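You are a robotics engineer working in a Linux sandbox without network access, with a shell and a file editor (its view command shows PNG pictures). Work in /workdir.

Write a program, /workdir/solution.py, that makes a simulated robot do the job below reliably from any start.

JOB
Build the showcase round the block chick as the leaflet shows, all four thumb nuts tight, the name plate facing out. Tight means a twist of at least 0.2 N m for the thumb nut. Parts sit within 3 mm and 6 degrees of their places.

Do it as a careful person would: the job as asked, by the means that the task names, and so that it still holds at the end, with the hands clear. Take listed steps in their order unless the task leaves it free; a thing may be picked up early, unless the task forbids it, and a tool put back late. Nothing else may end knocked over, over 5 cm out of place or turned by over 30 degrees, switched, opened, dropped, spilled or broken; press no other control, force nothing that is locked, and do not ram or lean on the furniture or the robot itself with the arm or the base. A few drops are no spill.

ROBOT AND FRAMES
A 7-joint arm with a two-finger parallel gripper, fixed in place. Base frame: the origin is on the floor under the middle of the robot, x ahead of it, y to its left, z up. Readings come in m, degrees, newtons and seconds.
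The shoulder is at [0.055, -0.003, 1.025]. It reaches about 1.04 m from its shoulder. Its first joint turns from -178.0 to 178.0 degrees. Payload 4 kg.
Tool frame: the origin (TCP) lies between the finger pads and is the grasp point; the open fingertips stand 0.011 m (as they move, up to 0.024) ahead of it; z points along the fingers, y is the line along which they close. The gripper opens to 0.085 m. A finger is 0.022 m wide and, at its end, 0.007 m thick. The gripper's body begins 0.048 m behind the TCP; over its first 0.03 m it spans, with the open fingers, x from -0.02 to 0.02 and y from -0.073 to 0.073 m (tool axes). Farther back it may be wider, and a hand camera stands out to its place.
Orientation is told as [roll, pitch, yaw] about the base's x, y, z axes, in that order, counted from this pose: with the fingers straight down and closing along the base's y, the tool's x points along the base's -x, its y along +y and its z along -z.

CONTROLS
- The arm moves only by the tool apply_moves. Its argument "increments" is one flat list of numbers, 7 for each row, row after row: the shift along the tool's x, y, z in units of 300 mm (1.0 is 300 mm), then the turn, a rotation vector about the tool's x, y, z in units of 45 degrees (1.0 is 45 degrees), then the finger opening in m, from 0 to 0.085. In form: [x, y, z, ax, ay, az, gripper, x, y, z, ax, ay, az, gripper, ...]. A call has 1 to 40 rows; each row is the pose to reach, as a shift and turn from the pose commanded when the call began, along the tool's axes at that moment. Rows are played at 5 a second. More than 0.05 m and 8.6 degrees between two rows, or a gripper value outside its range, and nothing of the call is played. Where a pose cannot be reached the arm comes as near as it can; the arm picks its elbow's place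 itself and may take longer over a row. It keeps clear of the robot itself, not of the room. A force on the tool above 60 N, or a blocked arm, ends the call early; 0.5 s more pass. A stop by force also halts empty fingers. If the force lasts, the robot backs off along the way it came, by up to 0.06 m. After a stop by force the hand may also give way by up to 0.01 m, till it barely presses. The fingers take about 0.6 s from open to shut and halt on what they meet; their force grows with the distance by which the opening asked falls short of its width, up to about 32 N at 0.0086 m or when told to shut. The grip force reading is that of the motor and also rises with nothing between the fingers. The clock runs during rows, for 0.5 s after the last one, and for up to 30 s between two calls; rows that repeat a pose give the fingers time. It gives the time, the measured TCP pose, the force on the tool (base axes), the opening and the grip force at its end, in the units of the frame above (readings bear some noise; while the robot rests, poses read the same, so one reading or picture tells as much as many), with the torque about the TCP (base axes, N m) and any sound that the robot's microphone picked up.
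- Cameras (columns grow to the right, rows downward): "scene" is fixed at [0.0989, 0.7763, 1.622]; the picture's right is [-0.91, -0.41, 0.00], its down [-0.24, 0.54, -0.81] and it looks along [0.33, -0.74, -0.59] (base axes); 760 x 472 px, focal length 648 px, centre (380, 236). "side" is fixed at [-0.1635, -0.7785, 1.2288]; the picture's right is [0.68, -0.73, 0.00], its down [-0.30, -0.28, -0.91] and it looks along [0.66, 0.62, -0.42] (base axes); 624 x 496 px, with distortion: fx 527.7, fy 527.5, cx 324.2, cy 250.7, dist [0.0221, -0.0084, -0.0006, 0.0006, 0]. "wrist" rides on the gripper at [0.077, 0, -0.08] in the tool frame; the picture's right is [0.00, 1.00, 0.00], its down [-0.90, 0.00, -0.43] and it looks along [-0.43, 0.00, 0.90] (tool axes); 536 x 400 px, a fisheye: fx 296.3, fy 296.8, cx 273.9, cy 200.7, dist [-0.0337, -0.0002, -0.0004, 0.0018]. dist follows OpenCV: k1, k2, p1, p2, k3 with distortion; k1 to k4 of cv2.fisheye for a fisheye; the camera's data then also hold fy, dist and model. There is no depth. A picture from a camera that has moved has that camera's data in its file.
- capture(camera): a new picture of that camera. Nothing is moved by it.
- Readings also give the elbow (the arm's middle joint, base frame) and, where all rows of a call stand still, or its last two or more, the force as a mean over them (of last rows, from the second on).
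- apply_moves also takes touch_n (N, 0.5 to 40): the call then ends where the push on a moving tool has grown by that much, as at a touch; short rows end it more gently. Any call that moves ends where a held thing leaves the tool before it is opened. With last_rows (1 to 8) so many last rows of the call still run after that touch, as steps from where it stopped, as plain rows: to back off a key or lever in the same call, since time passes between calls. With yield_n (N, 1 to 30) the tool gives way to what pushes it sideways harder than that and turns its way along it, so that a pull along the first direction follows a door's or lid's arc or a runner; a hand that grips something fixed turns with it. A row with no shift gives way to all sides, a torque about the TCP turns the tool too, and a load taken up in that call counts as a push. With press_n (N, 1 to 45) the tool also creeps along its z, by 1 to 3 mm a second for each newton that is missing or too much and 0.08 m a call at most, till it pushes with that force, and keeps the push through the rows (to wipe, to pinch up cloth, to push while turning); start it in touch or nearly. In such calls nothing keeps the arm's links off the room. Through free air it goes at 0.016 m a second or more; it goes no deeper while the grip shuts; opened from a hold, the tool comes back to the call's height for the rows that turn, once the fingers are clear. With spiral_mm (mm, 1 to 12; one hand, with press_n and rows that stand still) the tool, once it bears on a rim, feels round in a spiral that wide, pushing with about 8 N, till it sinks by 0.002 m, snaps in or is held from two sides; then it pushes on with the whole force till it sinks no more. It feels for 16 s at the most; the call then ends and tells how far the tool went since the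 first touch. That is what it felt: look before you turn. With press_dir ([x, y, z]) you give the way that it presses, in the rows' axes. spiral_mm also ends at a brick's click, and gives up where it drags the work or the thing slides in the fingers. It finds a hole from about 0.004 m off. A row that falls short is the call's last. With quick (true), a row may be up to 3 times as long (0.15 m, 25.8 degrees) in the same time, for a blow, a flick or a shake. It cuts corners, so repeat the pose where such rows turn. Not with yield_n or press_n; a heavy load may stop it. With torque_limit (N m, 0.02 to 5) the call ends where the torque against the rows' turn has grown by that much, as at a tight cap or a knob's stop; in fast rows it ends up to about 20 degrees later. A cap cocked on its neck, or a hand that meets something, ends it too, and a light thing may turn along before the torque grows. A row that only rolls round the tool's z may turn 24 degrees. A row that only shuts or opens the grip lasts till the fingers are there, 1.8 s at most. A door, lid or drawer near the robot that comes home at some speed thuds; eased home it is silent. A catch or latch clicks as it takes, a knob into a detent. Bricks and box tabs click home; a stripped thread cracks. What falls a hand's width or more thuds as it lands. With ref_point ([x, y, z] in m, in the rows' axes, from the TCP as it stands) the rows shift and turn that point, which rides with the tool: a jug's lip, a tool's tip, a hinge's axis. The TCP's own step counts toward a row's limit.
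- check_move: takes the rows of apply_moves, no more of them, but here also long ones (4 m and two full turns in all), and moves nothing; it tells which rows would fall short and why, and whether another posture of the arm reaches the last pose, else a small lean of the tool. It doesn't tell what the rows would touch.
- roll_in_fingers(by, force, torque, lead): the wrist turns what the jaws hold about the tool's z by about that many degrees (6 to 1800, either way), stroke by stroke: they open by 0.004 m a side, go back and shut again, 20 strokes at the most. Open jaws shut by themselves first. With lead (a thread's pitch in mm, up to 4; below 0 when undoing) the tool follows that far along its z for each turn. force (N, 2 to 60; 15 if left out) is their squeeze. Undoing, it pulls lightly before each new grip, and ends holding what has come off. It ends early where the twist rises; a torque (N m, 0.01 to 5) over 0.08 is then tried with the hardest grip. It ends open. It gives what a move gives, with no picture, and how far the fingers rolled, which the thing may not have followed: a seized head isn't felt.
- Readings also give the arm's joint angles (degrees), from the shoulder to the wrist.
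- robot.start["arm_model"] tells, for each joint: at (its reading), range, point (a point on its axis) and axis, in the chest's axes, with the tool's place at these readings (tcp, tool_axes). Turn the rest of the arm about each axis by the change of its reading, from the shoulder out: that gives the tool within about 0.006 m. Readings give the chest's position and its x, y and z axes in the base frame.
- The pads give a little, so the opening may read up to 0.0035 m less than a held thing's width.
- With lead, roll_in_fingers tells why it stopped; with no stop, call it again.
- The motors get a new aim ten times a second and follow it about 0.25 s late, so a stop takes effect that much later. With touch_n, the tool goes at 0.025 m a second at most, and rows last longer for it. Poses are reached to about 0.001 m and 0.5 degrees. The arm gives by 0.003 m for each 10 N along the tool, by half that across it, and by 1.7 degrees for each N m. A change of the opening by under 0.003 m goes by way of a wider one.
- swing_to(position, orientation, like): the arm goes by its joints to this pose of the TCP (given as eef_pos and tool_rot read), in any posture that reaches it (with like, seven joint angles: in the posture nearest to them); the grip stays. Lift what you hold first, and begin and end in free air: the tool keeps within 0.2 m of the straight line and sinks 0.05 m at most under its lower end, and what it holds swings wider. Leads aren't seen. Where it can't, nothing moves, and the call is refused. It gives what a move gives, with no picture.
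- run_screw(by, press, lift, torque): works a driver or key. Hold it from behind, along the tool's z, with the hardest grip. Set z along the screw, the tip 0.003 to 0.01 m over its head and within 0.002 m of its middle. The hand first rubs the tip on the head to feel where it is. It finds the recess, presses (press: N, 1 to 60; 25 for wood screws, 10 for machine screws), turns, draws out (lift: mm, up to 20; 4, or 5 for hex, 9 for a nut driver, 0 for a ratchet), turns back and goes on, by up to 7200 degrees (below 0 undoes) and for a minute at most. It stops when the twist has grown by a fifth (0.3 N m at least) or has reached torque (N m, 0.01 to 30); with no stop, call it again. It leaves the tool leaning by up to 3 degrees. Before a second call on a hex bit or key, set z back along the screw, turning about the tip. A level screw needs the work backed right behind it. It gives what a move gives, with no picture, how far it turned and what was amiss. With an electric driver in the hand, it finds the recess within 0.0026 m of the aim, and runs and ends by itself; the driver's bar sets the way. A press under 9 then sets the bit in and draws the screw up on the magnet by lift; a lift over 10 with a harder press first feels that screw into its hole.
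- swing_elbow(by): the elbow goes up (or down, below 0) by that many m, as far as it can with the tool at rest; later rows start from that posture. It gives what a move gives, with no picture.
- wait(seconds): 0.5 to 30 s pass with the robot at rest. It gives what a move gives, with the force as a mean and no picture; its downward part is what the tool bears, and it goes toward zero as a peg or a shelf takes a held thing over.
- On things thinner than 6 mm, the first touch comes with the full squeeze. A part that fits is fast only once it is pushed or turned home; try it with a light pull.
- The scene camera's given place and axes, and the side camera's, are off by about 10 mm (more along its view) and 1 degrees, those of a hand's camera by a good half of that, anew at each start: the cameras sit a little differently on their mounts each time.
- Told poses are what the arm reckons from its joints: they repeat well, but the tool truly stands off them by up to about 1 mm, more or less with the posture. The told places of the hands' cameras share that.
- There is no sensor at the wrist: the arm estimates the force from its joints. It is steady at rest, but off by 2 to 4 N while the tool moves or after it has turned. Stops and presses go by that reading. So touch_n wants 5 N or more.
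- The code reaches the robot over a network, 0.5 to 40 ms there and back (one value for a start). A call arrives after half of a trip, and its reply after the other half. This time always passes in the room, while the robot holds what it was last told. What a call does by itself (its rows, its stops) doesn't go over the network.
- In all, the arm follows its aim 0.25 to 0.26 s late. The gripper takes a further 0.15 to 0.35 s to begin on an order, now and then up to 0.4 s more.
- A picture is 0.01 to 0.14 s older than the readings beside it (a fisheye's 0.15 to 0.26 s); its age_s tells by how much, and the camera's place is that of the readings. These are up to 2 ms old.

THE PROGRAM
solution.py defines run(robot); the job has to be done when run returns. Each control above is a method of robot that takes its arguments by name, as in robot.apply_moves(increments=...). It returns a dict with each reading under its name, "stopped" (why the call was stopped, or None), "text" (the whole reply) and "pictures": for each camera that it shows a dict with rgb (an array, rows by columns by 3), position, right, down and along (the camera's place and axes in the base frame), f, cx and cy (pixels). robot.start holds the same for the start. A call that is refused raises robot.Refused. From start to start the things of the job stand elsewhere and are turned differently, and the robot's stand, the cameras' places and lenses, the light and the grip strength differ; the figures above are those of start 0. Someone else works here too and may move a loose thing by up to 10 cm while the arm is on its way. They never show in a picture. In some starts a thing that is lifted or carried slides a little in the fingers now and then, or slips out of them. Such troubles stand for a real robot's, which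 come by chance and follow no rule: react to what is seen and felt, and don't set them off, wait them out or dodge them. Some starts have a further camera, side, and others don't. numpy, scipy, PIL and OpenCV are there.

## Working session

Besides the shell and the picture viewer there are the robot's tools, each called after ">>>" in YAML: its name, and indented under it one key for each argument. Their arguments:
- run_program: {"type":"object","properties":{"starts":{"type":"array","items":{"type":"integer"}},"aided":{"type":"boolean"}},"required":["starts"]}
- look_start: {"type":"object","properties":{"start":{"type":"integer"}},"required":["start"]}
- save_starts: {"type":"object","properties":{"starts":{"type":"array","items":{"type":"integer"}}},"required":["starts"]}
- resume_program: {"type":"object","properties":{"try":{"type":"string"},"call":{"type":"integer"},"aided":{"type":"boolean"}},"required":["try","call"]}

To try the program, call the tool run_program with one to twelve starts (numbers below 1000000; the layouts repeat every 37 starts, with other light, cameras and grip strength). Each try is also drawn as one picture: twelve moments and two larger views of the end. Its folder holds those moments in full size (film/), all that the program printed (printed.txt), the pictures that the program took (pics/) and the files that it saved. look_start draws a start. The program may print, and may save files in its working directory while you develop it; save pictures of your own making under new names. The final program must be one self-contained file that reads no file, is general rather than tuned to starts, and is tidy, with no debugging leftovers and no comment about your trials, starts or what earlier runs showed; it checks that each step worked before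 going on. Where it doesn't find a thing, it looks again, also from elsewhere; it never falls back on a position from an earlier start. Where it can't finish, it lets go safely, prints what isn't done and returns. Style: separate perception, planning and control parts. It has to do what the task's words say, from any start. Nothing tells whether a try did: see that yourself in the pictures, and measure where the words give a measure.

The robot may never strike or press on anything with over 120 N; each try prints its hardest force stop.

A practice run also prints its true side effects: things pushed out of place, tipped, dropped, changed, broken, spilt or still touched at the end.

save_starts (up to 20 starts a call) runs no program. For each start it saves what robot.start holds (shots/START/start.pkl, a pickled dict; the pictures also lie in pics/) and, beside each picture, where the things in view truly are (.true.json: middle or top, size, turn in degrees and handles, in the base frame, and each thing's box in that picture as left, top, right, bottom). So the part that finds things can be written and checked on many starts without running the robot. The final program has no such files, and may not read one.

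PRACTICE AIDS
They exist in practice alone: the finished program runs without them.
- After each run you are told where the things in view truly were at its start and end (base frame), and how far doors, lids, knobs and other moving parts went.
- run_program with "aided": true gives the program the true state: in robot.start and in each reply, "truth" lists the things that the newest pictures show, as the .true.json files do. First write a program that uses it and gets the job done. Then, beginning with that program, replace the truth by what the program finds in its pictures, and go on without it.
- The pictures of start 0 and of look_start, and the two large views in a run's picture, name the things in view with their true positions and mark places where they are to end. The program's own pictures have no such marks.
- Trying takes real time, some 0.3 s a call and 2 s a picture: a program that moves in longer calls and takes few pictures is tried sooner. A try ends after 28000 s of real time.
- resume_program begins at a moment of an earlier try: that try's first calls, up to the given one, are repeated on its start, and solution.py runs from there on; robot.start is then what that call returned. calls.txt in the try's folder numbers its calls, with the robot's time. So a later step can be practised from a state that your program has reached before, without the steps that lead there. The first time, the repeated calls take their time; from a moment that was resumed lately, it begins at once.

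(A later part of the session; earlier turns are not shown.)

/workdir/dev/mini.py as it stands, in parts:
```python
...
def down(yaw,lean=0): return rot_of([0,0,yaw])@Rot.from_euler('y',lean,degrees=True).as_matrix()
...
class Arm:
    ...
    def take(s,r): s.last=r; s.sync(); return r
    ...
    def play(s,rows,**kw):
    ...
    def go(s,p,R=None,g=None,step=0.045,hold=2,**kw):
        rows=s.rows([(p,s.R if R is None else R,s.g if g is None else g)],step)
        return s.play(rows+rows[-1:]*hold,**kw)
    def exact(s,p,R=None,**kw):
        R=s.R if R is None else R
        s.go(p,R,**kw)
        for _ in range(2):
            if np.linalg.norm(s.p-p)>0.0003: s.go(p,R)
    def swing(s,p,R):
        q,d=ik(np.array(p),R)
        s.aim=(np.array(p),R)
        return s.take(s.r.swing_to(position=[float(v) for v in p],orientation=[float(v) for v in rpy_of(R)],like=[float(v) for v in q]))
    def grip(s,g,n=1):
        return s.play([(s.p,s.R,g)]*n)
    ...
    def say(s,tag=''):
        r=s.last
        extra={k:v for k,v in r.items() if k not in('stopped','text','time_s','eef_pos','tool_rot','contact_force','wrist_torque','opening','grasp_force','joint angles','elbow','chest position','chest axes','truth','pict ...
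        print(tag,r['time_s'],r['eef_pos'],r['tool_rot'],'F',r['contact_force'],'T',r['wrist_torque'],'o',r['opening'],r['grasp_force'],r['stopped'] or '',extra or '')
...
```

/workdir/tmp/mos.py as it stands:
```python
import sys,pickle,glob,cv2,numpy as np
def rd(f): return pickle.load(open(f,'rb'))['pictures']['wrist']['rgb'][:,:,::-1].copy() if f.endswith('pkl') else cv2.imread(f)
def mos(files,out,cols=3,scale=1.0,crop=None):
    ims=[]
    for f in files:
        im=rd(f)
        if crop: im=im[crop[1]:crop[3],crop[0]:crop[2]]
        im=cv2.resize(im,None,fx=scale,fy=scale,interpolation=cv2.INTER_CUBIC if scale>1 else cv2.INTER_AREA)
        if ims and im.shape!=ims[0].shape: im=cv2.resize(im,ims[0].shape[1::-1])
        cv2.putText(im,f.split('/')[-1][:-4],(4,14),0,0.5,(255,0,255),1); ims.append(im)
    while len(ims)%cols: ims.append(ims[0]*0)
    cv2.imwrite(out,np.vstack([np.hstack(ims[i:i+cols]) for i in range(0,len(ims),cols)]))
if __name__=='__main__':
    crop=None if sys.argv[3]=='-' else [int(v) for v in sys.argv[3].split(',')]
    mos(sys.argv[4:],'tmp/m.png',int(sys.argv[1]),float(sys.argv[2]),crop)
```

>>> run_program:
  starts: [36]
  aided: true

```text
start 36: the program ran to its end; ended at 477 s after 339 calls; force stops 1, the hardest at 68 N; side effects: case nut1 is still touched; picture: runs/005_start36/film.png
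truly, at the start (base frame, m): showcase base middle [0.505, -0.015, 0.816], turned -90.0 degrees; thrust bearing middle [0.363, 0.05, 0.754], turned 39.0 degrees; red turntable middle [0.38, -0.325, 0.762], turned -90.0 degrees; block chick middle [0.484, -0.165, 0.776], turned -90.0 degrees; showcase lid middle [0.535, -0.305, 0.765], turned -90.0 degrees; slotted post middle [0.37, 0.155, 0.799], turned -90.0 degrees; clear pane middle [0.385, 0.29, 0.797], turned -90.0 degrees; slotted post middle [0.44, 0.155, 0.799], turned -90.0 degrees; clear pane middle [0.445, 0.29, 0.797], turned -90.0 degrees; slotted post middle [0.51, 0.155, 0.799], turned -90.0 degrees; clear pane middle [0.505, 0.29, 0.797], turned -90.0 degrees; slotted post middle [0.58, 0.155, 0.799], turned -90.0 degrees; clear pane middle [0.565, 0.29, 0.797], turned -90.0 degrees; name plate middle [0.585, -0.165, 0.763], turned -90.0 degrees; thumb nut middle [0.604, 0.108, 0.756], turned 14.0 degrees; thumb nut middle [0.288, -0.285, 0.747], turned 154.0 degrees
truly, at the end (base frame, m): showcase base middle [0.502, -0.013, 0.816], turned -88.0 degrees; thrust bearing middle [0.363, 0.05, 0.754], turned 39.0 degrees; red turntable middle [0.511, -0.011, 0.793], turned -89.0 degrees; block chick middle [0.51, -0.008, 0.824], turned -89.0 degrees; showcase lid middle [0.513, -0.013, 0.885], turned -88.0 degrees; slotted post middle [0.577, -0.151, 0.782], turned 0.0 degrees; clear pane middle [0.603, -0.056, 0.809], turned 6.0 degrees; slotted post middle [0.577, 0.049, 0.821], turned -98.0 degrees; clear pane middle [0.468, 0.011, 0.822], turned -109.0 degrees; slotted post middle [0.446, -0.083, 0.817], turned -93.0 degrees; clear pane middle [0.517, -0.083, 0.819], turned -180.0 degrees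; slotted post middle [0.442, 0.054, 0.817], turned -86.0 degrees; clear pane middle [0.477, 0.129, 0.799], turned 45.0 degrees; name plate middle [0.583, -0.166, 0.763], turned -90.0 degrees; thumb nut middle [0.604, 0.108, 0.756], turned 14.0 degrees; thumb nut middle [0.448, -0.084, 0.897], turned 154.0 degrees
 T [0.08, -0.03, -0.08] o 0.0161 0.1  {'mean force': [0.86, -0.48, 0.51], 'stops so far': '1, the hardest at 68 N'}
    []
lid at 435.7 [0.535, -0.305, 0.7872] [0.3, 0.1, 179.8] F [1.2, 0.9, -0.1] T [-0.18, 0.18, 0.05] o 0.0521 0.1  {'mean force': [1.29, 0.9, 0.03], 'stops so far': '1, the hardest at 68 N'}
  shut 437.5 [0.535, -0.305, 0.7875] [0.3, 0.1, 179.8] F [0.7, 1.6, 0.3] T [-0.55, 0.08, -0.08] o 0.0335 30.5  {'mean force': [0.96, 1.4, 0.41], 'stops so far': '1, the hardest at 68 N'}
  lifted 439.0 [0.5352, -0.3052, 0.8168] [0.3, 0.1, 179.8] F [0.4, 0.7, -2.7] T [-0.09, 0.06, -0.04] o 0.0335 30.9  {'mean force': [0.28, 0.41, -2.3], 'stops so far': '1, the hardest at 68 N'}
  above 445.9 [0.5147, -0.0153, 0.9247] [0.0, 0.0, 180.0] F [-0.3, 1.1, -1.4] T [-0.12, -0.13, -0.05] o 0.0335 31.0  {'mean force': [-0.26, 1.09, -1.27], 'stops so far': '1, the hardest at 68 N'}
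  down want 0.9050 447.1 [0.5162, -0.0145, 0.9215] [0.0, 0.0, 180.0] F [-1.2, -1.4, -2.1] T [0.06, -0.04, 0.05] o 0.0335 31.2 stopped in row 3: the force on the tool changed by as much as was asked; the commanded pose now lies on the row's line, as far along as the tool got {'stops so far': '1, the hardest at 68 N', 'stopped in row 3': "the force on the tool changed by as much as was asked; the commanded pose now lies on the row's line, as far along as the tool got"}
  spiral 453.3 [0.5122, -0.0128, 0.9072] [-0.7, 0.1, -178.8] F [-0.3, -1.1, -4.3] T [0.09, 0.02, 0.03] o 0.0335 30.9 stopped in row 2: it sank and bears again, or is held from two sides; the commanded pose is now the measured one {'mean force': [-0.95, -1.26, 3.65], 'the tool went since the first touch': [-0.0032, 0.0021, -0.0141], 'stops so far': '1, the hardest at 68 N', 'stopped in row 2': 'it sank and bears again, or is held from two sides; the commanded pose is now the measured one'}
['chest axes: [[1.0, 0.0, 0.0], [0.0, 1.0, 0.0], [0.0, 0.0, 1.0]]', 'stops so far: 1, the hardest at 68 N', 'stopped in row 2: it sank and bears again, or is held from two sides; the commanded pose is now the measured one']
  open 454.7 [0.5123, -0.0128, 0.9073] [-0.7, 0.1, -178.8] F [-0.3, -0.5, -2.3] T [-0.04, -0.03, 0.0] o 0.045 0.0  {'mean force': [-0.31, -0.51, -2.73], 'stops so far': '1, the hardest at 68 N'}
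    [([0.513, -0.013, 0.885], -88.0, 2)]
nut 469.1 [0.2882, -0.285, 0.7654] [0.1, -0.1, -179.9] F [1.9, 1.0, -1.4] T [-0.2, 0.44, -0.05] o 0.0264 30.4  {'mean force': [1.74, 1.32, -1.35], 'stops so far': '1, the hardest at 68 N'}
```

```bash
cd /workdir; cat > tmp/pr.sh <<'E'
#!/bin/bash
sed -E "s/\{'mean force.*//; s/\{'stops so.*//; s/the commanded pose.*//; s/: the force on the tool changed by as much as was asked/ TOUCH/" "$1" | grep -v "^\['chest" | cut -c1-190
E
chmod +x tmp/pr.sh; tmp/pr.sh runs/005_start36/printed.txt | grep -vE "lifted|open| at " | head -44
```

```text
  shut 20.9 [0.3747, 0.051, 0.7912] [-0.6, 4.6, 179.8] F [5.5, 3.0, 38.3] T [-0.48, -1.96, -0.32] o 0.0 22.2  
  above 28.9 [0.5157, -0.0144, 0.8176] [0.1, 0.2, -179.9] F [2.9, 4.6, 2.4] T [-0.8, 0.47, -0.01] o 0.0 23.1  
  down want 0.7940 30.1 [0.5144, -0.0147, 0.8142] [0.1, 0.1, -179.9] F [-0.4, 0.8, -0.7] T [-0.09, 0.03, -0.08] o 0.0 22.5 stopped in row 3 TOUCH; 
  spiral 47.2 [0.5167, -0.019, 0.8141] [-0.3, 0.6, 179.9] F [4.0, 3.7, 7.4] T [0.17, 0.26, -0.13] o 0.0 23.1  
  down 48.2 [0.5166, -0.0194, 0.8142] [-0.3, 0.6, 179.8] F [-2.3, -0.6, 1.2] T [-0.07, -0.19, -0.04] o 0.0 22.8 stopped in row 2 TOUCH; 
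    []
  shut 67.2 [0.3798, -0.3244, 0.7791] [0.1, -0.4, -179.9] F [-2.0, -1.3, 1.0] T [-0.01, -0.17, 0.11] o 0.0459 31.2  
  above 76.2 [0.515, -0.015, 0.8238] [0.0, 0.0, 179.8] F [-2.6, -0.4, -0.5] T [-0.14, -0.35, -0.04] o 0.0459 30.7  
  down want 0.8095 77.4 [0.5156, -0.0153, 0.8195] [0.0, 0.0, 179.8] F [-0.3, -0.8, -1.3] T [0.1, -0.11, 0.15] o 0.0459 30.6 stopped in row 3 TOUCH; 
  spiral 82.7 [0.5127, -0.0128, 0.8091] [-0.5, 0.4, -180.0] F [0.3, 0.4, 1.6] T [0.06, 0.04, 0.11] o 0.0459 30.7 stopped in row 2: it sank and bears again, or is held from two sides; 
    [([0.513, -0.013, 0.792], -90.0, 0)]
  shut 98.0 [0.4801, -0.1645, 0.8092] [0.3, 0.2, -180.0] F [0.4, -1.0, 2.4] T [0.15, 0.07, 0.13] o 0.0239 30.4  
  above 105.9 [0.5158, -0.015, 0.8709] [0.1, -0.4, 179.6] F [0.3, 1.0, 1.3] T [-0.18, 0.03, 0.07] o 0.0239 30.6  
  down want 0.8580 107.2 [0.5157, -0.0151, 0.8665] [0.1, -0.4, 179.6] F [0.1, -0.6, -0.6] T [0.22, 0.13, -0.05] o 0.0239 30.8 stopped in row 4 TOUCH; 
  spiral 120.0 [0.5108, -0.0113, 0.8572] [0.2, 0.0, 179.7] F [1.2, -1.0, -0.7] T [0.21, 0.15, -0.03] o 0.0239 31.2 stopped in row 2: it sank and bears again, or is held from two sides; 
    [([0.515, -0.012, 0.824], -90.0, 0)]
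  shut 137.8 [0.3701, 0.1556, 0.8405] [0.5, -0.2, -179.9] F [0.6, -0.5, -1.9] T [0.15, 0.1, -0.09] o 0.022 30.8  
  above 147.6 [0.5831, -0.0839, 0.979] [-0.1, 0.2, -179.8] F [0.0, -1.7, -1.6] T [0.35, 0.02, 0.06] o 0.022 30.8  
  down want 0.8590 148.9 [0.5827, -0.0837, 0.9747] [-0.1, 0.1, -179.7] F [-0.2, 0.1, 0.6] T [-0.1, 0.03, -0.03] o 0.022 30.6 stopped in row 4 TOUCH; 
  spiral 159.7 [0.5818, -0.089, 0.9071] [-0.6, 1.0, -179.9] F [0.7, -0.2, 0.5] T [-0.01, 0.09, -0.11] o 0.022 31.1 stopped in row 2: it sank and bears again, or is held from two sides; 
  down 160.8 [0.5819, -0.0889, 0.9071] [-0.6, 1.0, -179.8] F [-0.3, -0.2, 0.8] T [0.1, 0.02, -0.02] o 0.022 31.1 stopped in row 3 TOUCH; 
    []
  shut 176.9 [0.4399, 0.1551, 0.8405] [-0.1, 0.2, -179.7] F [-0.7, 0.3, -2.1] T [-0.21, -0.07, 0.11] o 0.022 30.6  
  above 185.9 [0.5832, 0.0532, 0.9791] [-0.2, 0.1, 179.9] F [-0.9, 0.6, -1.1] T [-0.1, -0.06, -0.02] o 0.022 31.6  
  down want 0.8590 187.1 [0.583, 0.0531, 0.9745] [-0.3, 0.4, 180.0] F [-0.1, -0.1, 1.0] T [0.03, 0.01, 0.14] o 0.022 30.8 stopped in row 3 TOUCH; 
  spiral 199.4 [0.5777, 0.0485, 0.9059] [-0.3, 2.1, -179.6] F [-1.1, 0.4, 2.0] T [-0.03, -0.14, 0.02] o 0.022 31.1  
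  down 200.4 [0.5777, 0.0491, 0.905] [-0.3, 2.1, -179.7] F [0.0, 0.0, 0.6] T [0.01, -0.04, 0.1] o 0.022 30.7 stopped in row 3 TOUCH; 
    [([0.577, 0.049, 0.821], -101.0, 0)]
  shut 217.9 [0.5104, 0.1552, 0.841] [-0.3, -0.2, -179.8] F [-0.4, -0.1, 0.8] T [0.08, -0.09, -0.02] o 0.022 31.0  
  above 225.8 [0.4472, -0.0829, 0.9787] [0.0, -0.2, 179.9] F [0.1, -0.8, -1.0] T [0.24, 0.07, 0.04] o 0.022 30.9  
  down want 0.8590 231.6 [0.4471, -0.0827, 0.8586] [0.2, 0.0, 179.9] F [0.6, 0.6, 1.5] T [0.08, 0.3, 0.02] o 0.022 30.4 stopped in row 25 TOUCH; 
    [([0.446, -0.083, 0.817], -90.0, 0)]
  shut 250.8 [0.58, 0.1547, 0.8415] [0.0, -0.1, -179.9] F [-0.4, 0.3, -0.4] T [-0.14, -0.11, 0.16] o 0.022 30.5  
  above 258.2 [0.447, 0.0533, 0.9789] [-0.1, -0.1, 179.6] F [-0.3, 0.5, 0.4] T [-0.13, -0.1, 0.04] o 0.022 31.2  
  down want 0.8590 259.3 [0.447, 0.0535, 0.9751] [-0.1, -0.1, 179.6] F [-0.4, 1.6, -0.5] T [-0.3, 0.02, -0.03] o 0.022 31.1 stopped in row 3 TOUCH; 
  spiral 270.2 [0.4426, 0.0545, 0.8949] [0.6, 1.2, 180.0] F [0.8, 1.5, 0.2] T [-0.18, 0.23, -0.04] o 0.022 31.0  
  down 272.6 [0.4424, 0.0544, 0.8591] [0.5, 1.1, 180.0] F [-1.2, -0.9, -1.3] T [0.1, -0.08, -0.05] o 0.022 30.9 stopped in row 8 TOUCH; 
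    [([0.442, 0.053, 0.817], -90.0, 0)]
  shut 291.6 [0.385, 0.2896, 0.8438] [0.1, 0.1, -90.1] F [-1.6, 0.4, -2.3] T [0.01, -0.16, 0.04] o 0.004 27.5  
  above 298.9 [0.5831, -0.015, 0.9659] [0.2, 0.1, -90.0] F [-2.9, 0.0, -2.1] T [0.27, -0.27, -0.03] o 0.004 27.5  
  down want 0.8650 300.1 [0.5838, -0.0158, 0.9646] [0.2, -0.1, -90.0] F [0.9, -0.6, -0.5] T [0.07, -0.06, -0.04] o 0.004 26.8 stopped in row 3 TOUCH; 
  spiral 317.2 [0.5822, -0.0227, 0.9507] [1.4, 6.2, -87.3] F [8.8, -4.1, 4.5] T [0.11, -0.28, -0.31] o 0.0043 27.6  
  down 318.3 [0.5838, -0.0239, 0.9497] [1.6, 6.3, -87.4] F [-1.0, -0.2, -1.5] T [0.28, -0.34, -0.09] o 0.004 27.3 stopped in row 3 TOUCH; 
    []
```

View /workdir/runs/005_start36/film.png

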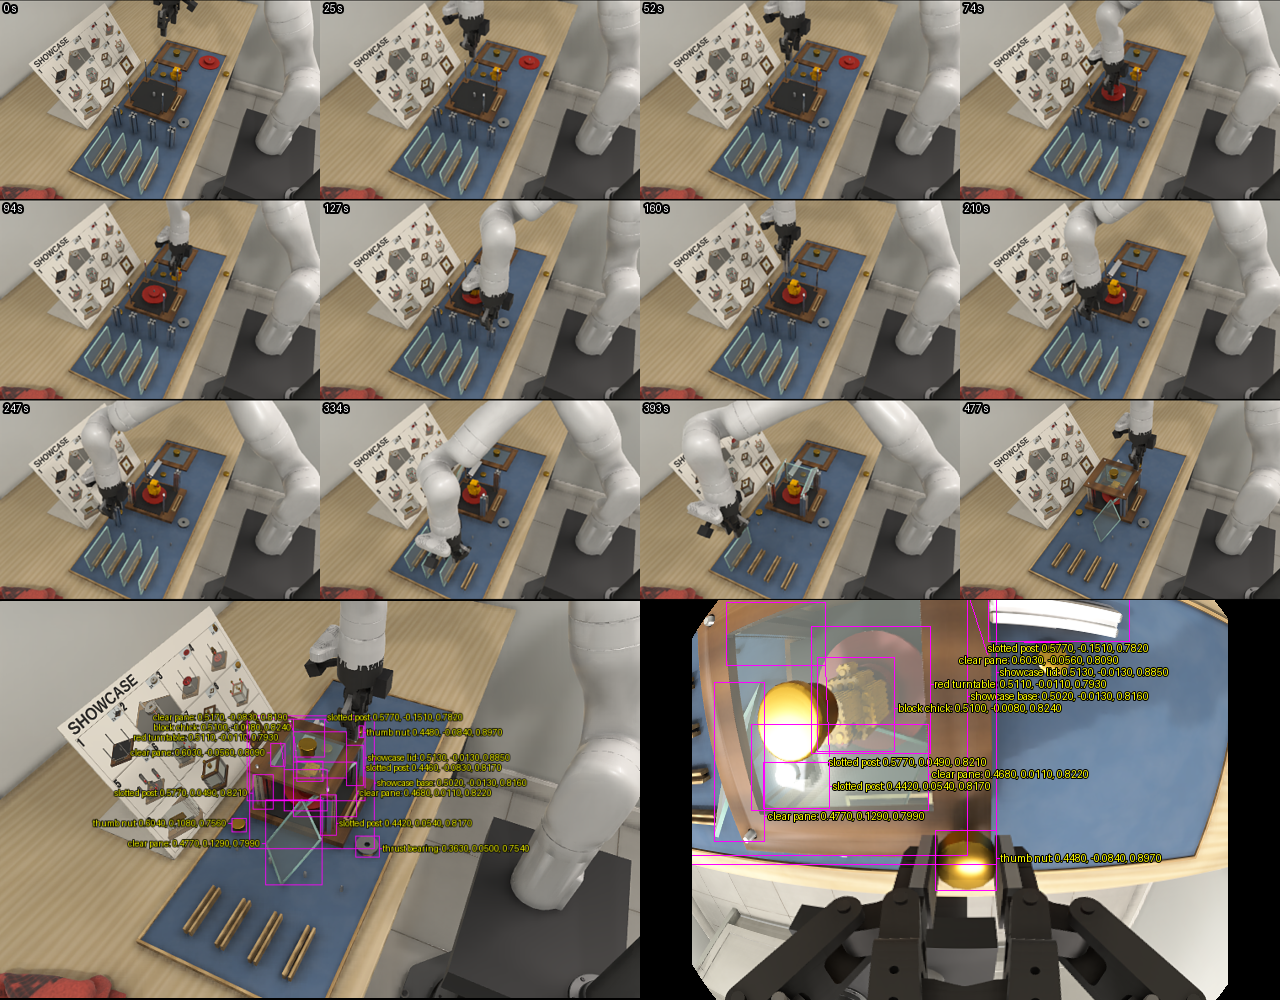

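```bash
cd /workdir; R=runs/005_start36; python3 tmp/mos.py 4 1.75 140,60,410,340 $R/s*turntable_above* $R/s*chick_above* $(ls $R/s*post_held0* | sed -n 3p) $(ls $R/s*post_above* | sed -n 3p) $(ls $R/s*pane_held0* | sed -n 1p) $(ls $R/s*pane_above* | sed -n 3p) $R/s*lid_above* $R/s*nut_above*
```

```text
(no output)
```

View /workdir/tmp/m.png

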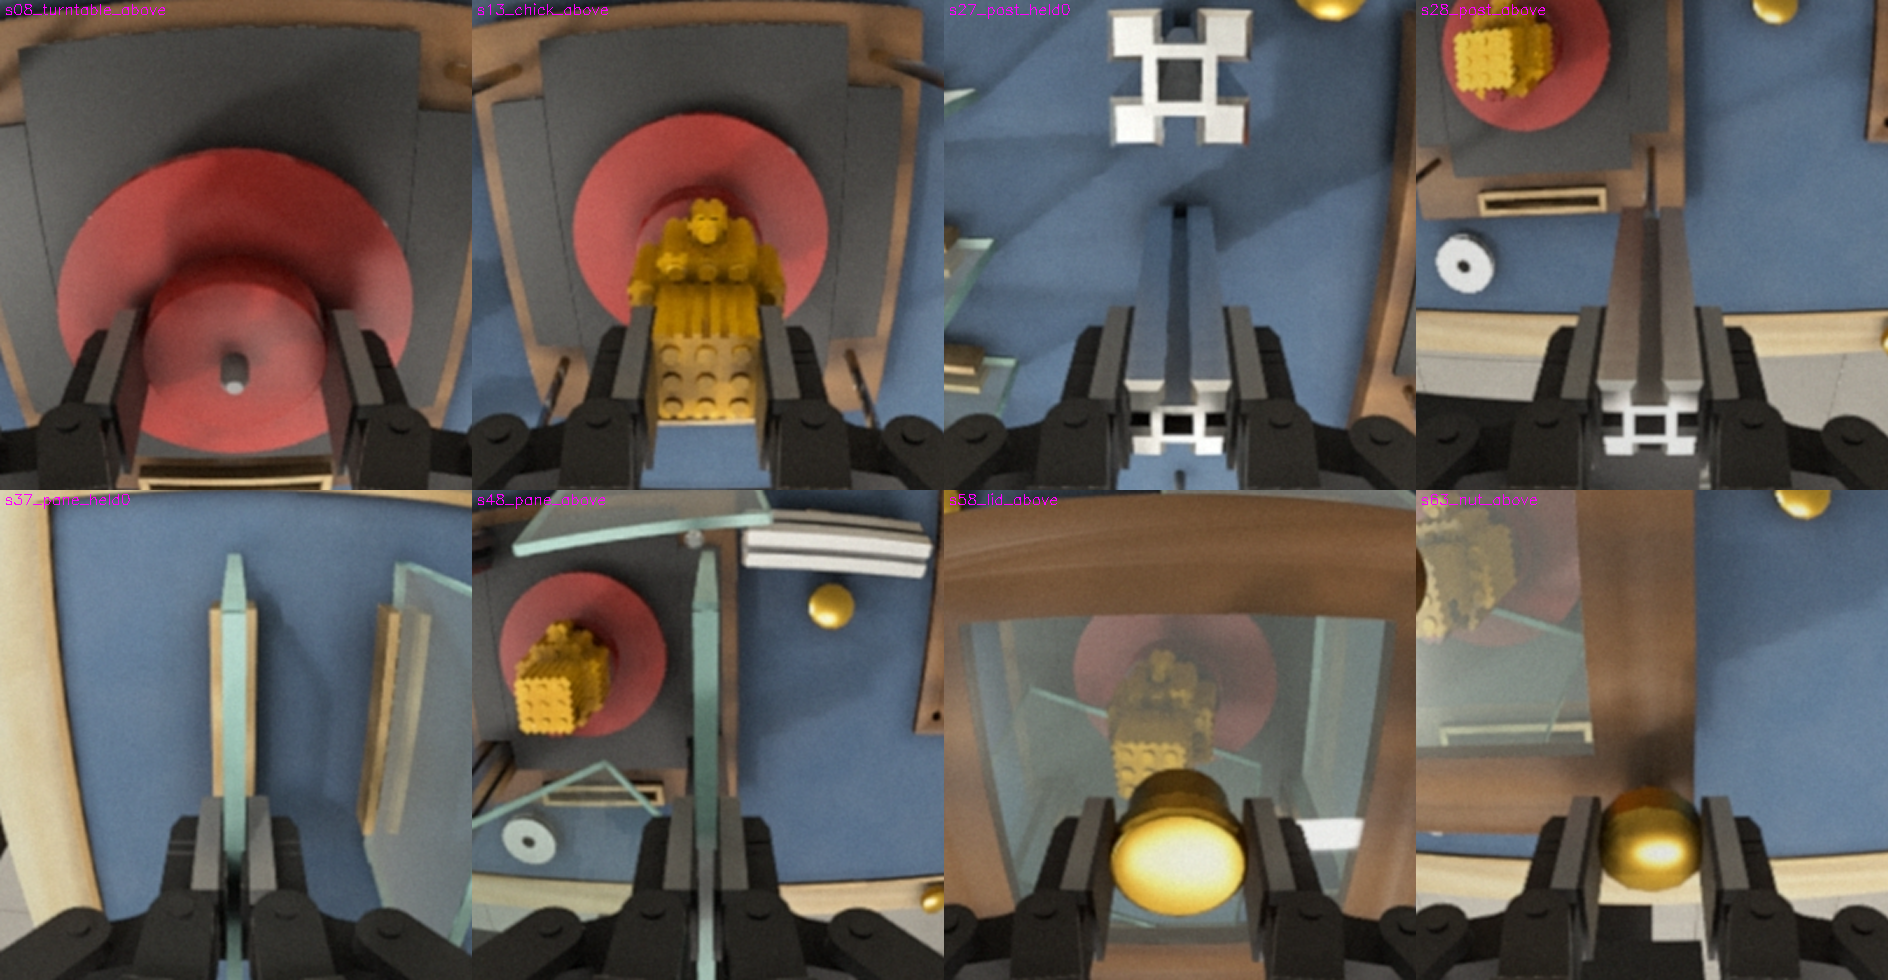

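```bash
cd /workdir; cat dev/mini.py > solution.py; cat >> solution.py <<'E'
def run(robot):
    a=Arm(robot); C=np.array([0.515,-0.015]); k=[0]; t0=time.time()
    def snap(n): k[0]+=1; return a.snap(f's{k[0]:02d}_{n}')
    def find(name,near):
        r=snap('see'); T=[t for t in r['truth'] if name in t['name']]
        t=min(T,key=lambda t:np.linalg.norm(np.array(t['centre'][:2])-near)); c=np.array(t['centre'][:2]); return c
    def tip(p,R,L):
        p=np.array(p); log=[]
        for i in range(5):
            e=a.p+a.R[:,2]*L-p-R[:,2]*L; er=np.degrees(np.linalg.norm(Rot.from_matrix(a.R@R.T).as_rotvec())); log.append((round(float(np.linalg.norm(e)*1000),2),round(float(er),2)))
            if np.linalg.norm(e)<0.00025 and er<0.25: break
            if er<0.25: a.go(a.p-e,a.R,hold=1)
            else: a.go(p,R,hold=1)
        return log
    def over(xy,yaw,z,g=None):
        a.go([a.p[0],a.p[1],0.99],hold=0); a.go([*xy,0.99],down(yaw),g=g,hold=0); a.go([*xy,z],down(yaw))
    def job(name,xy,yaw,z,w,to,yaw2,rise,entry,L,off=(0,0)):
        over(xy,yaw,z+0.06,w+0.02); xy=find(name,xy)+off
        a.go([*xy,z],down(yaw),step=0.015); tip([*xy,z],down(yaw),L)
        a.grip(0.0); a.say(name+' shut'); snap(name+'_held0')
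        loc=a.R.T@(np.array([*xy,z-L])-a.p); print('   loc',np.round(loc*1000,2))
        a.go([*xy,z+0.03],step=0.01)
        over(to,yaw2,z+rise+entry+0.004); print('   ',tip([*to,z+rise+entry+0.004],down(yaw2),L)); snap(name+'_above')
        rows=a.rows([([a.p[0],a.p[1],z+rise+entry-0.004],a.R)],0.002); 
        a.play(rows,touch_n=6)
        if not a.last['stopped']: a.go([a.p[0],a.p[1],z+rise-0.004],step=0.005,touch_n=8,hold=0)
        a.say('  down want %.4f'%(z+rise))
        if a.p[2]>z+rise+0.004:
            a.play([(a.p,a.R,a.g)]*2,press_n=8,spiral_mm=2); a.say('  spiral')
            if a.p[2]>z+rise+0.003: a.go([a.p[0],a.p[1],z+rise-0.004],step=0.005,touch_n=8,hold=0); a.say('  down')
        snap(name+'_in'); a.grip(w+0.012)
        a.go(a.p+[0,0,0.06],step=0.02); r=snap(name+'_done')
        print('   ',[(t['centre'],t['yaw'],t['tilt']) for t in r['truth'] if (name in t['name'] and np.linalg.norm(np.array(t['centre'][:2])-to)<0.03) or 'base' in t['name']],round(time.time()-t0))
    a.swing([0.45,0,1.02],down(180))
    job('bearing',[0.363,0.05],90,0.773,0.042,C,90,0.021,0.02,0.024)
    job('turntable',[0.38,-0.325],180,0.7785,0.045,C,180,0.031,0.01,0.03)
    job('chick',[0.484,-0.165],180,0.809,0.025,C,180,0.049,0.009,0.06,off=np.array([-0.004,0]))
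    for x,c in zip((0.37,0.44,0.51,0.58),((1,-1),(1,1),(-1,-1),(-1,1))):
        job('post',[x,0.155],180,0.841,0.022,C+np.array(c)*0.068,180,0.018,0.116,0.092)
    for x,c,yaw in zip((0.385,0.445,0.505,0.565),((1,0),(-1,0),(0,-1),(0,1)),(270,270,180,180)):
        job('pane',[x,0.29],270,0.844,0.004,C+np.array(c)*0.068,yaw,0.021,0.097,0.095)
    job('lid',[0.535,-0.305],180,0.787,0.032,C,180,0.118,0.016,0.038)
    over([0.288,-0.285],180,0.82,0.05); xy=find('nut',[0.288,-0.285]); a.exact([*xy,0.7655],step=0.01); a.grip(0); a.say('nut'); snap('nut_held')
    over(C+[-0.068,-0.068],180,0.915); tip([*(C-0.068),0.915],down(180),0.025); snap('nut_above')
E
```

```text
(no output)
```

>>> run_program:
  starts: [36]
  aided: true

```text
start 36: the program ran to its end; ended at 406 s after 352 calls; force stops 0; side effects: case nut1 is still touched; picture: runs/006_start36/film.png
truly, at the start (base frame, m): showcase base middle [0.505, -0.015, 0.816], turned -90.0 degrees; thrust bearing middle [0.363, 0.05, 0.754], turned 39.0 degrees; red turntable middle [0.38, -0.325, 0.762], turned -90.0 degrees; block chick middle [0.484, -0.165, 0.776], turned -90.0 degrees; showcase lid middle [0.535, -0.305, 0.765], turned -90.0 degrees; slotted post middle [0.37, 0.155, 0.799], turned -90.0 degrees; clear pane middle [0.385, 0.29, 0.797], turned -90.0 degrees; slotted post middle [0.44, 0.155, 0.799], turned -90.0 degrees; clear pane middle [0.445, 0.29, 0.797], turned -90.0 degrees; slotted post middle [0.51, 0.155, 0.799], turned -90.0 degrees; clear pane middle [0.505, 0.29, 0.797], turned -90.0 degrees; slotted post middle [0.58, 0.155, 0.799], turned -90.0 degrees; clear pane middle [0.565, 0.29, 0.797], turned -90.0 degrees; name plate middle [0.585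, -0.165, 0.763], turned -90.0 degrees; thumb nut middle [0.604, 0.108, 0.756], turned 14.0 degrees; thumb nut middle [0.288, -0.285, 0.747], turned 154.0 degrees
truly, at the end (base frame, m): showcase base middle [0.505, -0.015, 0.816], turned -90.0 degrees; thrust bearing middle [0.515, -0.015, 0.776], turned 45.0 degrees; red turntable middle [0.515, -0.015, 0.794], turned -90.0 degrees; block chick middle [0.519, -0.015, 0.826], turned -90.0 degrees; showcase lid middle [0.516, -0.015, 0.883], turned -90.0 degrees; slotted post middle [0.584, -0.083, 0.817], turned -90.0 degrees; clear pane middle [0.584, -0.016, 0.819], turned -90.0 degrees; slotted post middle [0.584, 0.053, 0.817], turned -90.0 degrees; clear pane middle [0.447, -0.016, 0.819], turned -90.0 degrees; slotted post middle [0.447, -0.083, 0.817], turned -91.0 degrees; clear pane middle [0.516, -0.083, 0.819], turned -180.0 degrees; slotted post middle [0.447, 0.053, 0.817], turned -90.0 degrees; clear pane middle [0.516, 0.053, 0.819], turned -180.0 degrees; name plate middle [0.585, -0.165, 0.763], turned -90.0 degrees; thumb nut middle [0.604, 0.108, 0.756], turned 14.0 degrees; thumb nut middle [0.448, -0.083, 0.897], turned 154.0 degrees
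the tool changed by as much as was asked; the commanded pose now lies on the row's line, as far along as the tool got {'stopped in row 20': "the force on the tool changed by as much as was asked; the commanded pose now lies on the row's line, as far along as the tool got"}
    [([0.505, -0.015, 0.816], -90.0, 0), ([0.447, -0.016, 0.819], -90.0, 0)] 673
pane shut 303.7 [0.5056, 0.2896, 0.8442] [-0.2, 0.0, -90.0] F [2.3, 0.5, -0.4] T [-0.23, 0.46, -0.12] o 0.004 27.3  {'mean force': [2.41, 0.42, -0.48]}
   loc [ 0.4  -0.27 95.2 ]
    [(0.5, 0.14), (0.54, 0.14), (0.85, 0.14), (1.0, 0.14), (1.12, 0.14)]
  down want 0.8650 321.2 [0.5155, -0.0828, 0.8659] [0.0, -0.1, -179.9] F [-2.0, 0.1, -0.2] T [-0.03, -0.35, -0.15] o 0.004 27.7 stopped in row 20: the force on the tool changed by as much as was asked; the commanded pose now lies on the row's line, as far along as the tool got {'stopped in row 20': "the force on the tool changed by as much as was asked; the commanded pose now lies on the row's line, as far along as the tool got"}
    [([0.505, -0.015, 0.816], -90.0, 0), ([0.516, -0.083, 0.819], -180.0, 0)] 752
pane shut 336.3 [0.5648, 0.2899, 0.8438] [0.0, -0.5, -89.8] F [-2.2, -1.5, -2.0] T [0.38, -0.25, 0.07] o 0.004 27.6  {'mean force': [-2.21, -1.69, -1.92]}
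   loc [ 0.93  0.2  94.8 ]
    [(0.64, 0.47), (0.67, 0.33), (0.8, 0.46), (0.62, 0.24), (0.64, 0.24)]
  down want 0.8650 353.8 [0.516, 0.0536, 0.8656] [0.1, -0.4, 179.8] F [-0.5, 0.1, -0.4] T [-0.03, 0.1, 0.14] o 0.004 27.5 stopped in row 20: the force on the tool changed by as much as was asked; the commanded pose now lies on the row's line, as far along as the tool got {'stopped in row 20': "the force on the tool changed by as much as was asked; the commanded pose now lies on the row's line, as far along as the tool got"}
    [([0.505, -0.015, 0.816], -90.0, 0), ([0.516, 0.053, 0.819], -180.0, 0)] 834
lid shut 369.2 [0.5347, -0.3047, 0.7874] [0.1, 0.0, 179.9] F [-0.6, 0.5, 0.8] T [0.28, 0.14, 0.11] o 0.0335 30.7  {'mean force': [-0.17, 0.59, -1.17]}
   loc [ 0.3   0.23 38.4 ]
    [(0.56, 0.22), (0.73, 0.28), (0.35, 0.3), (0.53, 0.3), (0.43, 0.44)]
  down want 0.9050 382.8 [0.5155, -0.0152, 0.9055] [0.0, 0.3, -179.9] F [-2.5, 1.8, 4.1] T [-0.39, 0.11, -0.11] o 0.0335 31.2  
    [([0.505, -0.015, 0.816], -90.0, 0), ([0.516, -0.015, 0.883], -90.0, 0)] 900
nut 397.0 [0.2878, -0.2849, 0.7654] [0.0, -0.3, 179.9] F [-1.3, -0.7, -0.8] T [0.26, -0.17, -0.19] o 0.0264 30.6  {'mean force': [-1.05, -0.47, -0.77]}
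```

```bash
cd /workdir; tmp/pr.sh runs/006_start36/printed.txt | grep -v shut | sed -E 's/ F \[.*o 0/ o 0/' | cut -c1-130; tail -2 runs/006_start36/calls.txt
```

```text
   loc [-0.72  1.64 24.7 ]
    [(1.06, 0.17), (0.59, 0.17), (0.56, 0.17), (0.53, 0.17), (0.53, 0.17)]
  down want 0.7940 35.3 [0.5149, -0.0155, 0.7952] [0.0, 0.1, 89.9] o 0.0403 29.3 stopped in row 4 TOUCH; 
    [([0.505, -0.015, 0.816], -90.0, 0), ([0.515, -0.015, 0.776], 45.0, 0)] 62
   loc [-0.    0.05 29.2 ]
    [(1.96, 0.25), (1.38, 0.25), (0.43, 0.25), (0.25, 0.25)]
  down want 0.8095 64.6 [0.5149, -0.0152, 0.8098] [0.2, 0.1, 179.9] o 0.0459 30.7 stopped in row 3 TOUCH; 
    [([0.505, -0.015, 0.816], -90.0, 0), ([0.515, -0.015, 0.794], -90.0, 0)] 125
   loc [-0.29 -0.5  59.8 ]
    [(0.37, 0.22), (0.49, 0.25), (1.04, 0.25), (0.92, 0.25), (0.42, 0.25)]
  down want 0.8580 94.1 [0.5143, -0.0151, 0.8589] [0.1, 0.1, 180.0] o 0.0239 30.9 stopped in row 2 TOUCH; 
    [([0.505, -0.015, 0.816], -90.0, 0), ([0.519, -0.015, 0.826], -90.0, 0)] 208
   loc [ 0.54  0.48 91.9 ]
    [(0.58, 0.1), (0.52, 0.14), (1.16, 0.14), (0.62, 0.14), (1.02, 0.14)]
  down want 0.8590 125.4 [0.5832, -0.083, 0.859] [-0.1, 0.0, 180.0] o 0.022 30.8  
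    [([0.505, -0.015, 0.816], -90.0, 0), ([0.584, -0.083, 0.817], -90.0, 0)] 275
   loc [-4.00e-01  6.00e-02  9.25e+01]
    [(1.42, 0.1), (0.66, 0.1), (0.75, 0.1), (0.49, 0.1), (0.41, 0.1)]
  down want 0.8590 156.9 [0.5831, 0.0528, 0.8597] [-0.1, 0.0, 180.0] o 0.022 30.9 stopped in row 24 TOUCH; 
    [([0.505, -0.015, 0.816], -90.0, 0), ([0.583, 0.053, 0.817], -90.0, 0)] 356
   loc [-1.60e-01  4.00e-02  9.19e+01]
    [(1.16, 0.25), (0.39, 0.22), (0.45, 0.25), (0.73, 0.25), (1.11, 0.25)]
  down want 0.8590 187.7 [0.4466, -0.083, 0.8586] [-0.1, 0.3, -180.0] o 0.022 30.7  
    [([0.505, -0.015, 0.816], -90.0, 0), ([0.446, -0.083, 0.817], -90.0, 0)] 434
   loc [ 0.66 -0.   92.5 ]
    [(0.6, 0.1), (0.71, 0.1), (0.58, 0.2), (0.64, 0.1), (1.17, 0.1)]
  down want 0.8590 220.8 [0.4468, 0.0529, 0.8593] [0.0, -0.1, 180.0] o 0.022 30.1 stopped in row 24 TOUCH; 
    [([0.505, -0.015, 0.816], -90.0, 0), ([0.447, 0.053, 0.817], -90.0, 0)] 509
   loc [-4.00e-01  4.00e-02  9.47e+01]
    [(0.8, 0.28), (0.97, 0.28), (0.75, 0.52), (0.44, 0.3), (0.62, 0.45)]
  down want 0.8650 253.9 [0.5831, -0.015, 0.8658] [0.2, -0.3, -90.2] o 0.004 26.9 stopped in row 20 TOUCH; 
    [([0.505, -0.015, 0.816], -90.0, 0), ([0.584, -0.016, 0.819], -90.0, 0)] 591
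   loc [-0.43 -0.1  95.1 ]
    [(0.72, 0.28), (0.67, 0.32), (0.66, 0.22), (1.28, 0.22), (0.58, 0.22)]
  down want 0.8650 287.9 [0.4473, -0.0156, 0.8658] [0.0, 0.2, -90.1] o 0.004 27.1 stopped in row 20 TOUCH; 
    [([0.505, -0.015, 0.816], -90.0, 0), ([0.447, -0.016, 0.819], -90.0, 0)] 673
   loc [ 0.4  -0.27 95.2 ]
    [(0.5, 0.14), (0.54, 0.14), (0.85, 0.14), (1.0, 0.14), (1.12, 0.14)]
  down want 0.8650 321.2 [0.5155, -0.0828, 0.8659] [0.0, -0.1, -179.9] o 0.004 27.7 stopped in row 20 TOUCH; 
    [([0.505, -0.015, 0.816], -90.0, 0), ([0.516, -0.083, 0.819], -180.0, 0)] 752
   loc [ 0.93  0.2  94.8 ]
    [(0.64, 0.47), (0.67, 0.33), (0.8, 0.46), (0.62, 0.24), (0.64, 0.24)]
  down want 0.8650 353.8 [0.516, 0.0536, 0.8656] [0.1, -0.4, 179.8] o 0.004 27.5 stopped in row 20 TOUCH; 
    [([0.505, -0.015, 0.816], -90.0, 0), ([0.516, 0.053, 0.819], -180.0, 0)] 834
   loc [ 0.3   0.23 38.4 ]
    [(0.56, 0.22), (0.73, 0.28), (0.35, 0.3), (0.53, 0.3), (0.43, 0.44)]
  down want 0.9050 382.8 [0.5155, -0.0152, 0.9055] [0.0, 0.3, -179.9] o 0.0335 31.2  
    [([0.505, -0.015, 0.816], -90.0, 0), ([0.516, -0.015, 0.883], -90.0, 0)] 900
nut 397.0 [0.2878, -0.2849, 0.7654] [0.0, -0.3, 179.9] o 0.0264 30.6  
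351 406.1 s apply_moves
352 406.1 s capture
```

```bash
cd /workdir; cat dev/mini.py > solution.py; cat >> solution.py <<'E'
def run(robot):
    if 'eef_pos' not in robot.start: robot.start=robot.wait(seconds=0.5)
    a=Arm(robot); a.g=0.0; t0=time.time()
    def tr(r): return [(t['name'][-4:],t['centre'],t['yaw'],t['tilt']) for t in r['truth'] if 'nut' in t['name'] or 'lid' in t['name'] or 'base' in t['name']]
    a.play(a.rows([(a.p-[0,0,0.02],a.R)],0.002),touch_n=6); a.say('touch'); print(tr(a.snap('n0')))
    for i in range(5):
        r=a.take(robot.roll_in_fingers(by=720,force=15,torque=0.3,lead=1.0)); print(' | '.join(l for l in r['text'].split('\n') if not l.startswith(('chest','elbow'))),round(time.time()-t0))
        print(tr(a.snap(f'n{i+1}')))
        if r['stopped'] and 'twist' in r['stopped']: break
    a.g=0.04; a.go(a.p+[0,0,0.07],g=0.05); a.snap('n9')
E
```

```text
(no output)
```

>>> resume_program:
  try: "006_start36"
  call: 351
  aided: true

```text
start 36: the program ran to its end; ended at 590 s after 12 calls; force stops 0; side effects: none; picture: runs/007_start36/film.png
truly, at the start (base frame, m): showcase base middle [0.505, -0.015, 0.816], turned -90.0 degrees; thrust bearing middle [0.363, 0.05, 0.754], turned 39.0 degrees; red turntable middle [0.38, -0.325, 0.762], turned -90.0 degrees; block chick middle [0.484, -0.165, 0.776], turned -90.0 degrees; showcase lid middle [0.535, -0.305, 0.765], turned -90.0 degrees; slotted post middle [0.37, 0.155, 0.799], turned -90.0 degrees; clear pane middle [0.385, 0.29, 0.797], turned -90.0 degrees; slotted post middle [0.44, 0.155, 0.799], turned -90.0 degrees; clear pane middle [0.445, 0.29, 0.797], turned -90.0 degrees; slotted post middle [0.51, 0.155, 0.799], turned -90.0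 degrees; clear pane middle [0.505, 0.29, 0.797], turned -90.0 degrees; slotted post middle [0.58, 0.155, 0.799], turned -90.0 degrees; clear pane middle [0.565, 0.29, 0.797], turned -90.0 degrees; name plate middle [0.585, -0.165, 0.763], turned -90.0 degrees; thumb nut middle [0.604, 0.108, 0.756], turned 14.0 degrees; thumb nut middle [0.288, -0.285, 0.747], turned 154.0 degrees
truly, at the end (base frame, m): showcase base middle [0.505, -0.015, 0.816], turned -90.0 degrees; thrust bearing middle [0.515, -0.015, 0.776], turned 45.0 degrees; red turntable middle [0.515, -0.016, 0.794], turned -90.0 degrees; block chick middle [0.519, -0.016, 0.826], turned -90.0 degrees; showcase lid middle [0.516, -0.016, 0.883], turned -90.0 degrees; slotted post middle [0.584, -0.083, 0.817], turned -90.0 degrees; clear pane middle [0.584, -0.016, 0.819], turned -90.0 degrees; slotted post middle [0.584, 0.053, 0.817], turned -90.0 degrees; clear pane middle [0.447, -0.016, 0.819], turned -90.0 degrees; slotted post middle [0.447, -0.084, 0.817], turned -90.0 degrees; clear pane middle [0.517, -0.083, 0.819], turned -180.0 degrees; slotted post middle [0.447, 0.052, 0.817], turned -90.0 degrees; clear pane middle [0.516, 0.053, 0.819], turned -180.0 degrees; name plate middle [0.585, -0.165, 0.763], turned -90.0 degrees; thumb nut middle [0.604, 0.108, 0.756], turned 14.0 degrees; thumb nut middle [0.447, -0.083, 0.882], turned 127.0 degrees
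uch as was asked; the commanded pose now lies on the row's line, as far along as the tool got {'stopped in row 7': "the force on the tool changed by as much as was asked; the commanded pose now lies on the row's line, as far along as the tool got"}
[('base', [0.505, -0.015, 0.816], -90.0, 0), (' lid', [0.516, -0.016, 0.883], -90.0, 0), (' nut', [0.604, 0.108, 0.756], 14.0, 0), (' nut', [0.447, -0.083, 0.888], 154.0, 0)]
time_s: 458.7 | eef_pos: [0.4479, -0.0829, 0.9049] | tool_rot: [0.3, 0.4, 0.0] | contact_force: [-2.6, -4.0, -1.8] | mean force: [-2.32, -4.56, -1.7] | wrist_torque: [0.54, -0.43, -0.11] | opening: 0.0403 | grasp_force: 0.1 | joint angles: [30.4, 32.4, 63.0, 109.3, -33.6, 59.9, -132.9] | fingers rolled: 720.0 | strokes: 5 335
[('base', [0.505, -0.015, 0.816], -90.0, 0), (' lid', [0.516, -0.016, 0.883], -90.0, 0), (' nut', [0.604, 0.108, 0.756], 14.0, 0), (' nut', [0.447, -0.083, 0.886], 154.0, 0)]
time_s: 517.7 | eef_pos: [0.4468, -0.083, 0.9025] | tool_rot: [0.9, 0.3, 0.0] | contact_force: [-2.9, -4.8, -0.6] | mean force: [-2.83, -4.75, -0.94] | wrist_torque: [0.72, -0.42, -0.05] | opening: 0.0391 | grasp_force: 0.0 | joint angles: [29.3, 32.1, 61.9, 109.6, -33.7, 59.6, -132.4] | fingers rolled: 720.0 | strokes: 5 676
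[('base', [0.505, -0.015, 0.816], -90.0, 0), (' lid', [0.516, -0.016, 0.883], -90.0, 0), (' nut', [0.604, 0.108, 0.756], 14.0, 0), (' nut', [0.447, -0.083, 0.884], 155.0, 0)]
time_s: 576.6 | eef_pos: [0.4476, -0.0833, 0.9004] | tool_rot: [1.4, 0.4, 0.0] | contact_force: [-3.9, -5.6, -1.3] | mean force: [-3.89, -5.56, -1.56] | wrist_torque: [0.85, -0.56, 0.03] | opening: 0.0391 | grasp_force: 0.2 | joint angles: [28.3, 32.3, 61.0, 109.4, -34.0, 59.7, -132.1] | fingers rolled: 720.0 | strokes: 5 1020
[('base', [0.505, -0.015, 0.816], -90.0, 0), (' lid', [0.516, -0.016, 0.883], -90.0, 0), (' nut', [0.604, 0.108, 0.756], 14.0, 0), (' nut', [0.447, -0.083, 0.882], 155.0, 0)]
time_s: 588.8 | eef_pos: [0.448, -0.0836, 0.9005] | tool_rot: [1.0, 1.5, -29.2] | contact_force: [-4.7, -6.8, -0.6] | mean force: [-4.73, -6.97, -0.56] | wrist_torque: [0.9, -0.79, 0.02] | opening: 0.0391 | grasp_force: 0.1 | joint angles: [31.4, 36.4, 68.5, 109.0, -39.0, 64.0, -156.1] | fingers rolled: 21.0 | strokes: 2 | stopped: the twist at the wrist rose to the torque asked for 1072
[('base', [0.505, -0.015, 0.816], -90.0, 0), (' lid', [0.516, -0.016, 0.883], -90.0, 0), (' nut', [0.604, 0.108, 0.756], 14.0, 0), (' nut', [0.447, -0.083, 0.882], 127.0, 0)]
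```

```bash
cd /workdir
R=runs/007_start36; python3 tmp/mos.py 3 1 - $R/n0.pkl $R/n9.pkl $(ls runs/006_start36/s*post_done.pkl | tail -1) $(ls runs/006_start36/s*bearing_above.pkl) $(ls runs/006_start36/s*pane_above.pkl | tail -1) $(ls runs/006_start36/s*lid_above.pkl)
```

```text
(no output)
```

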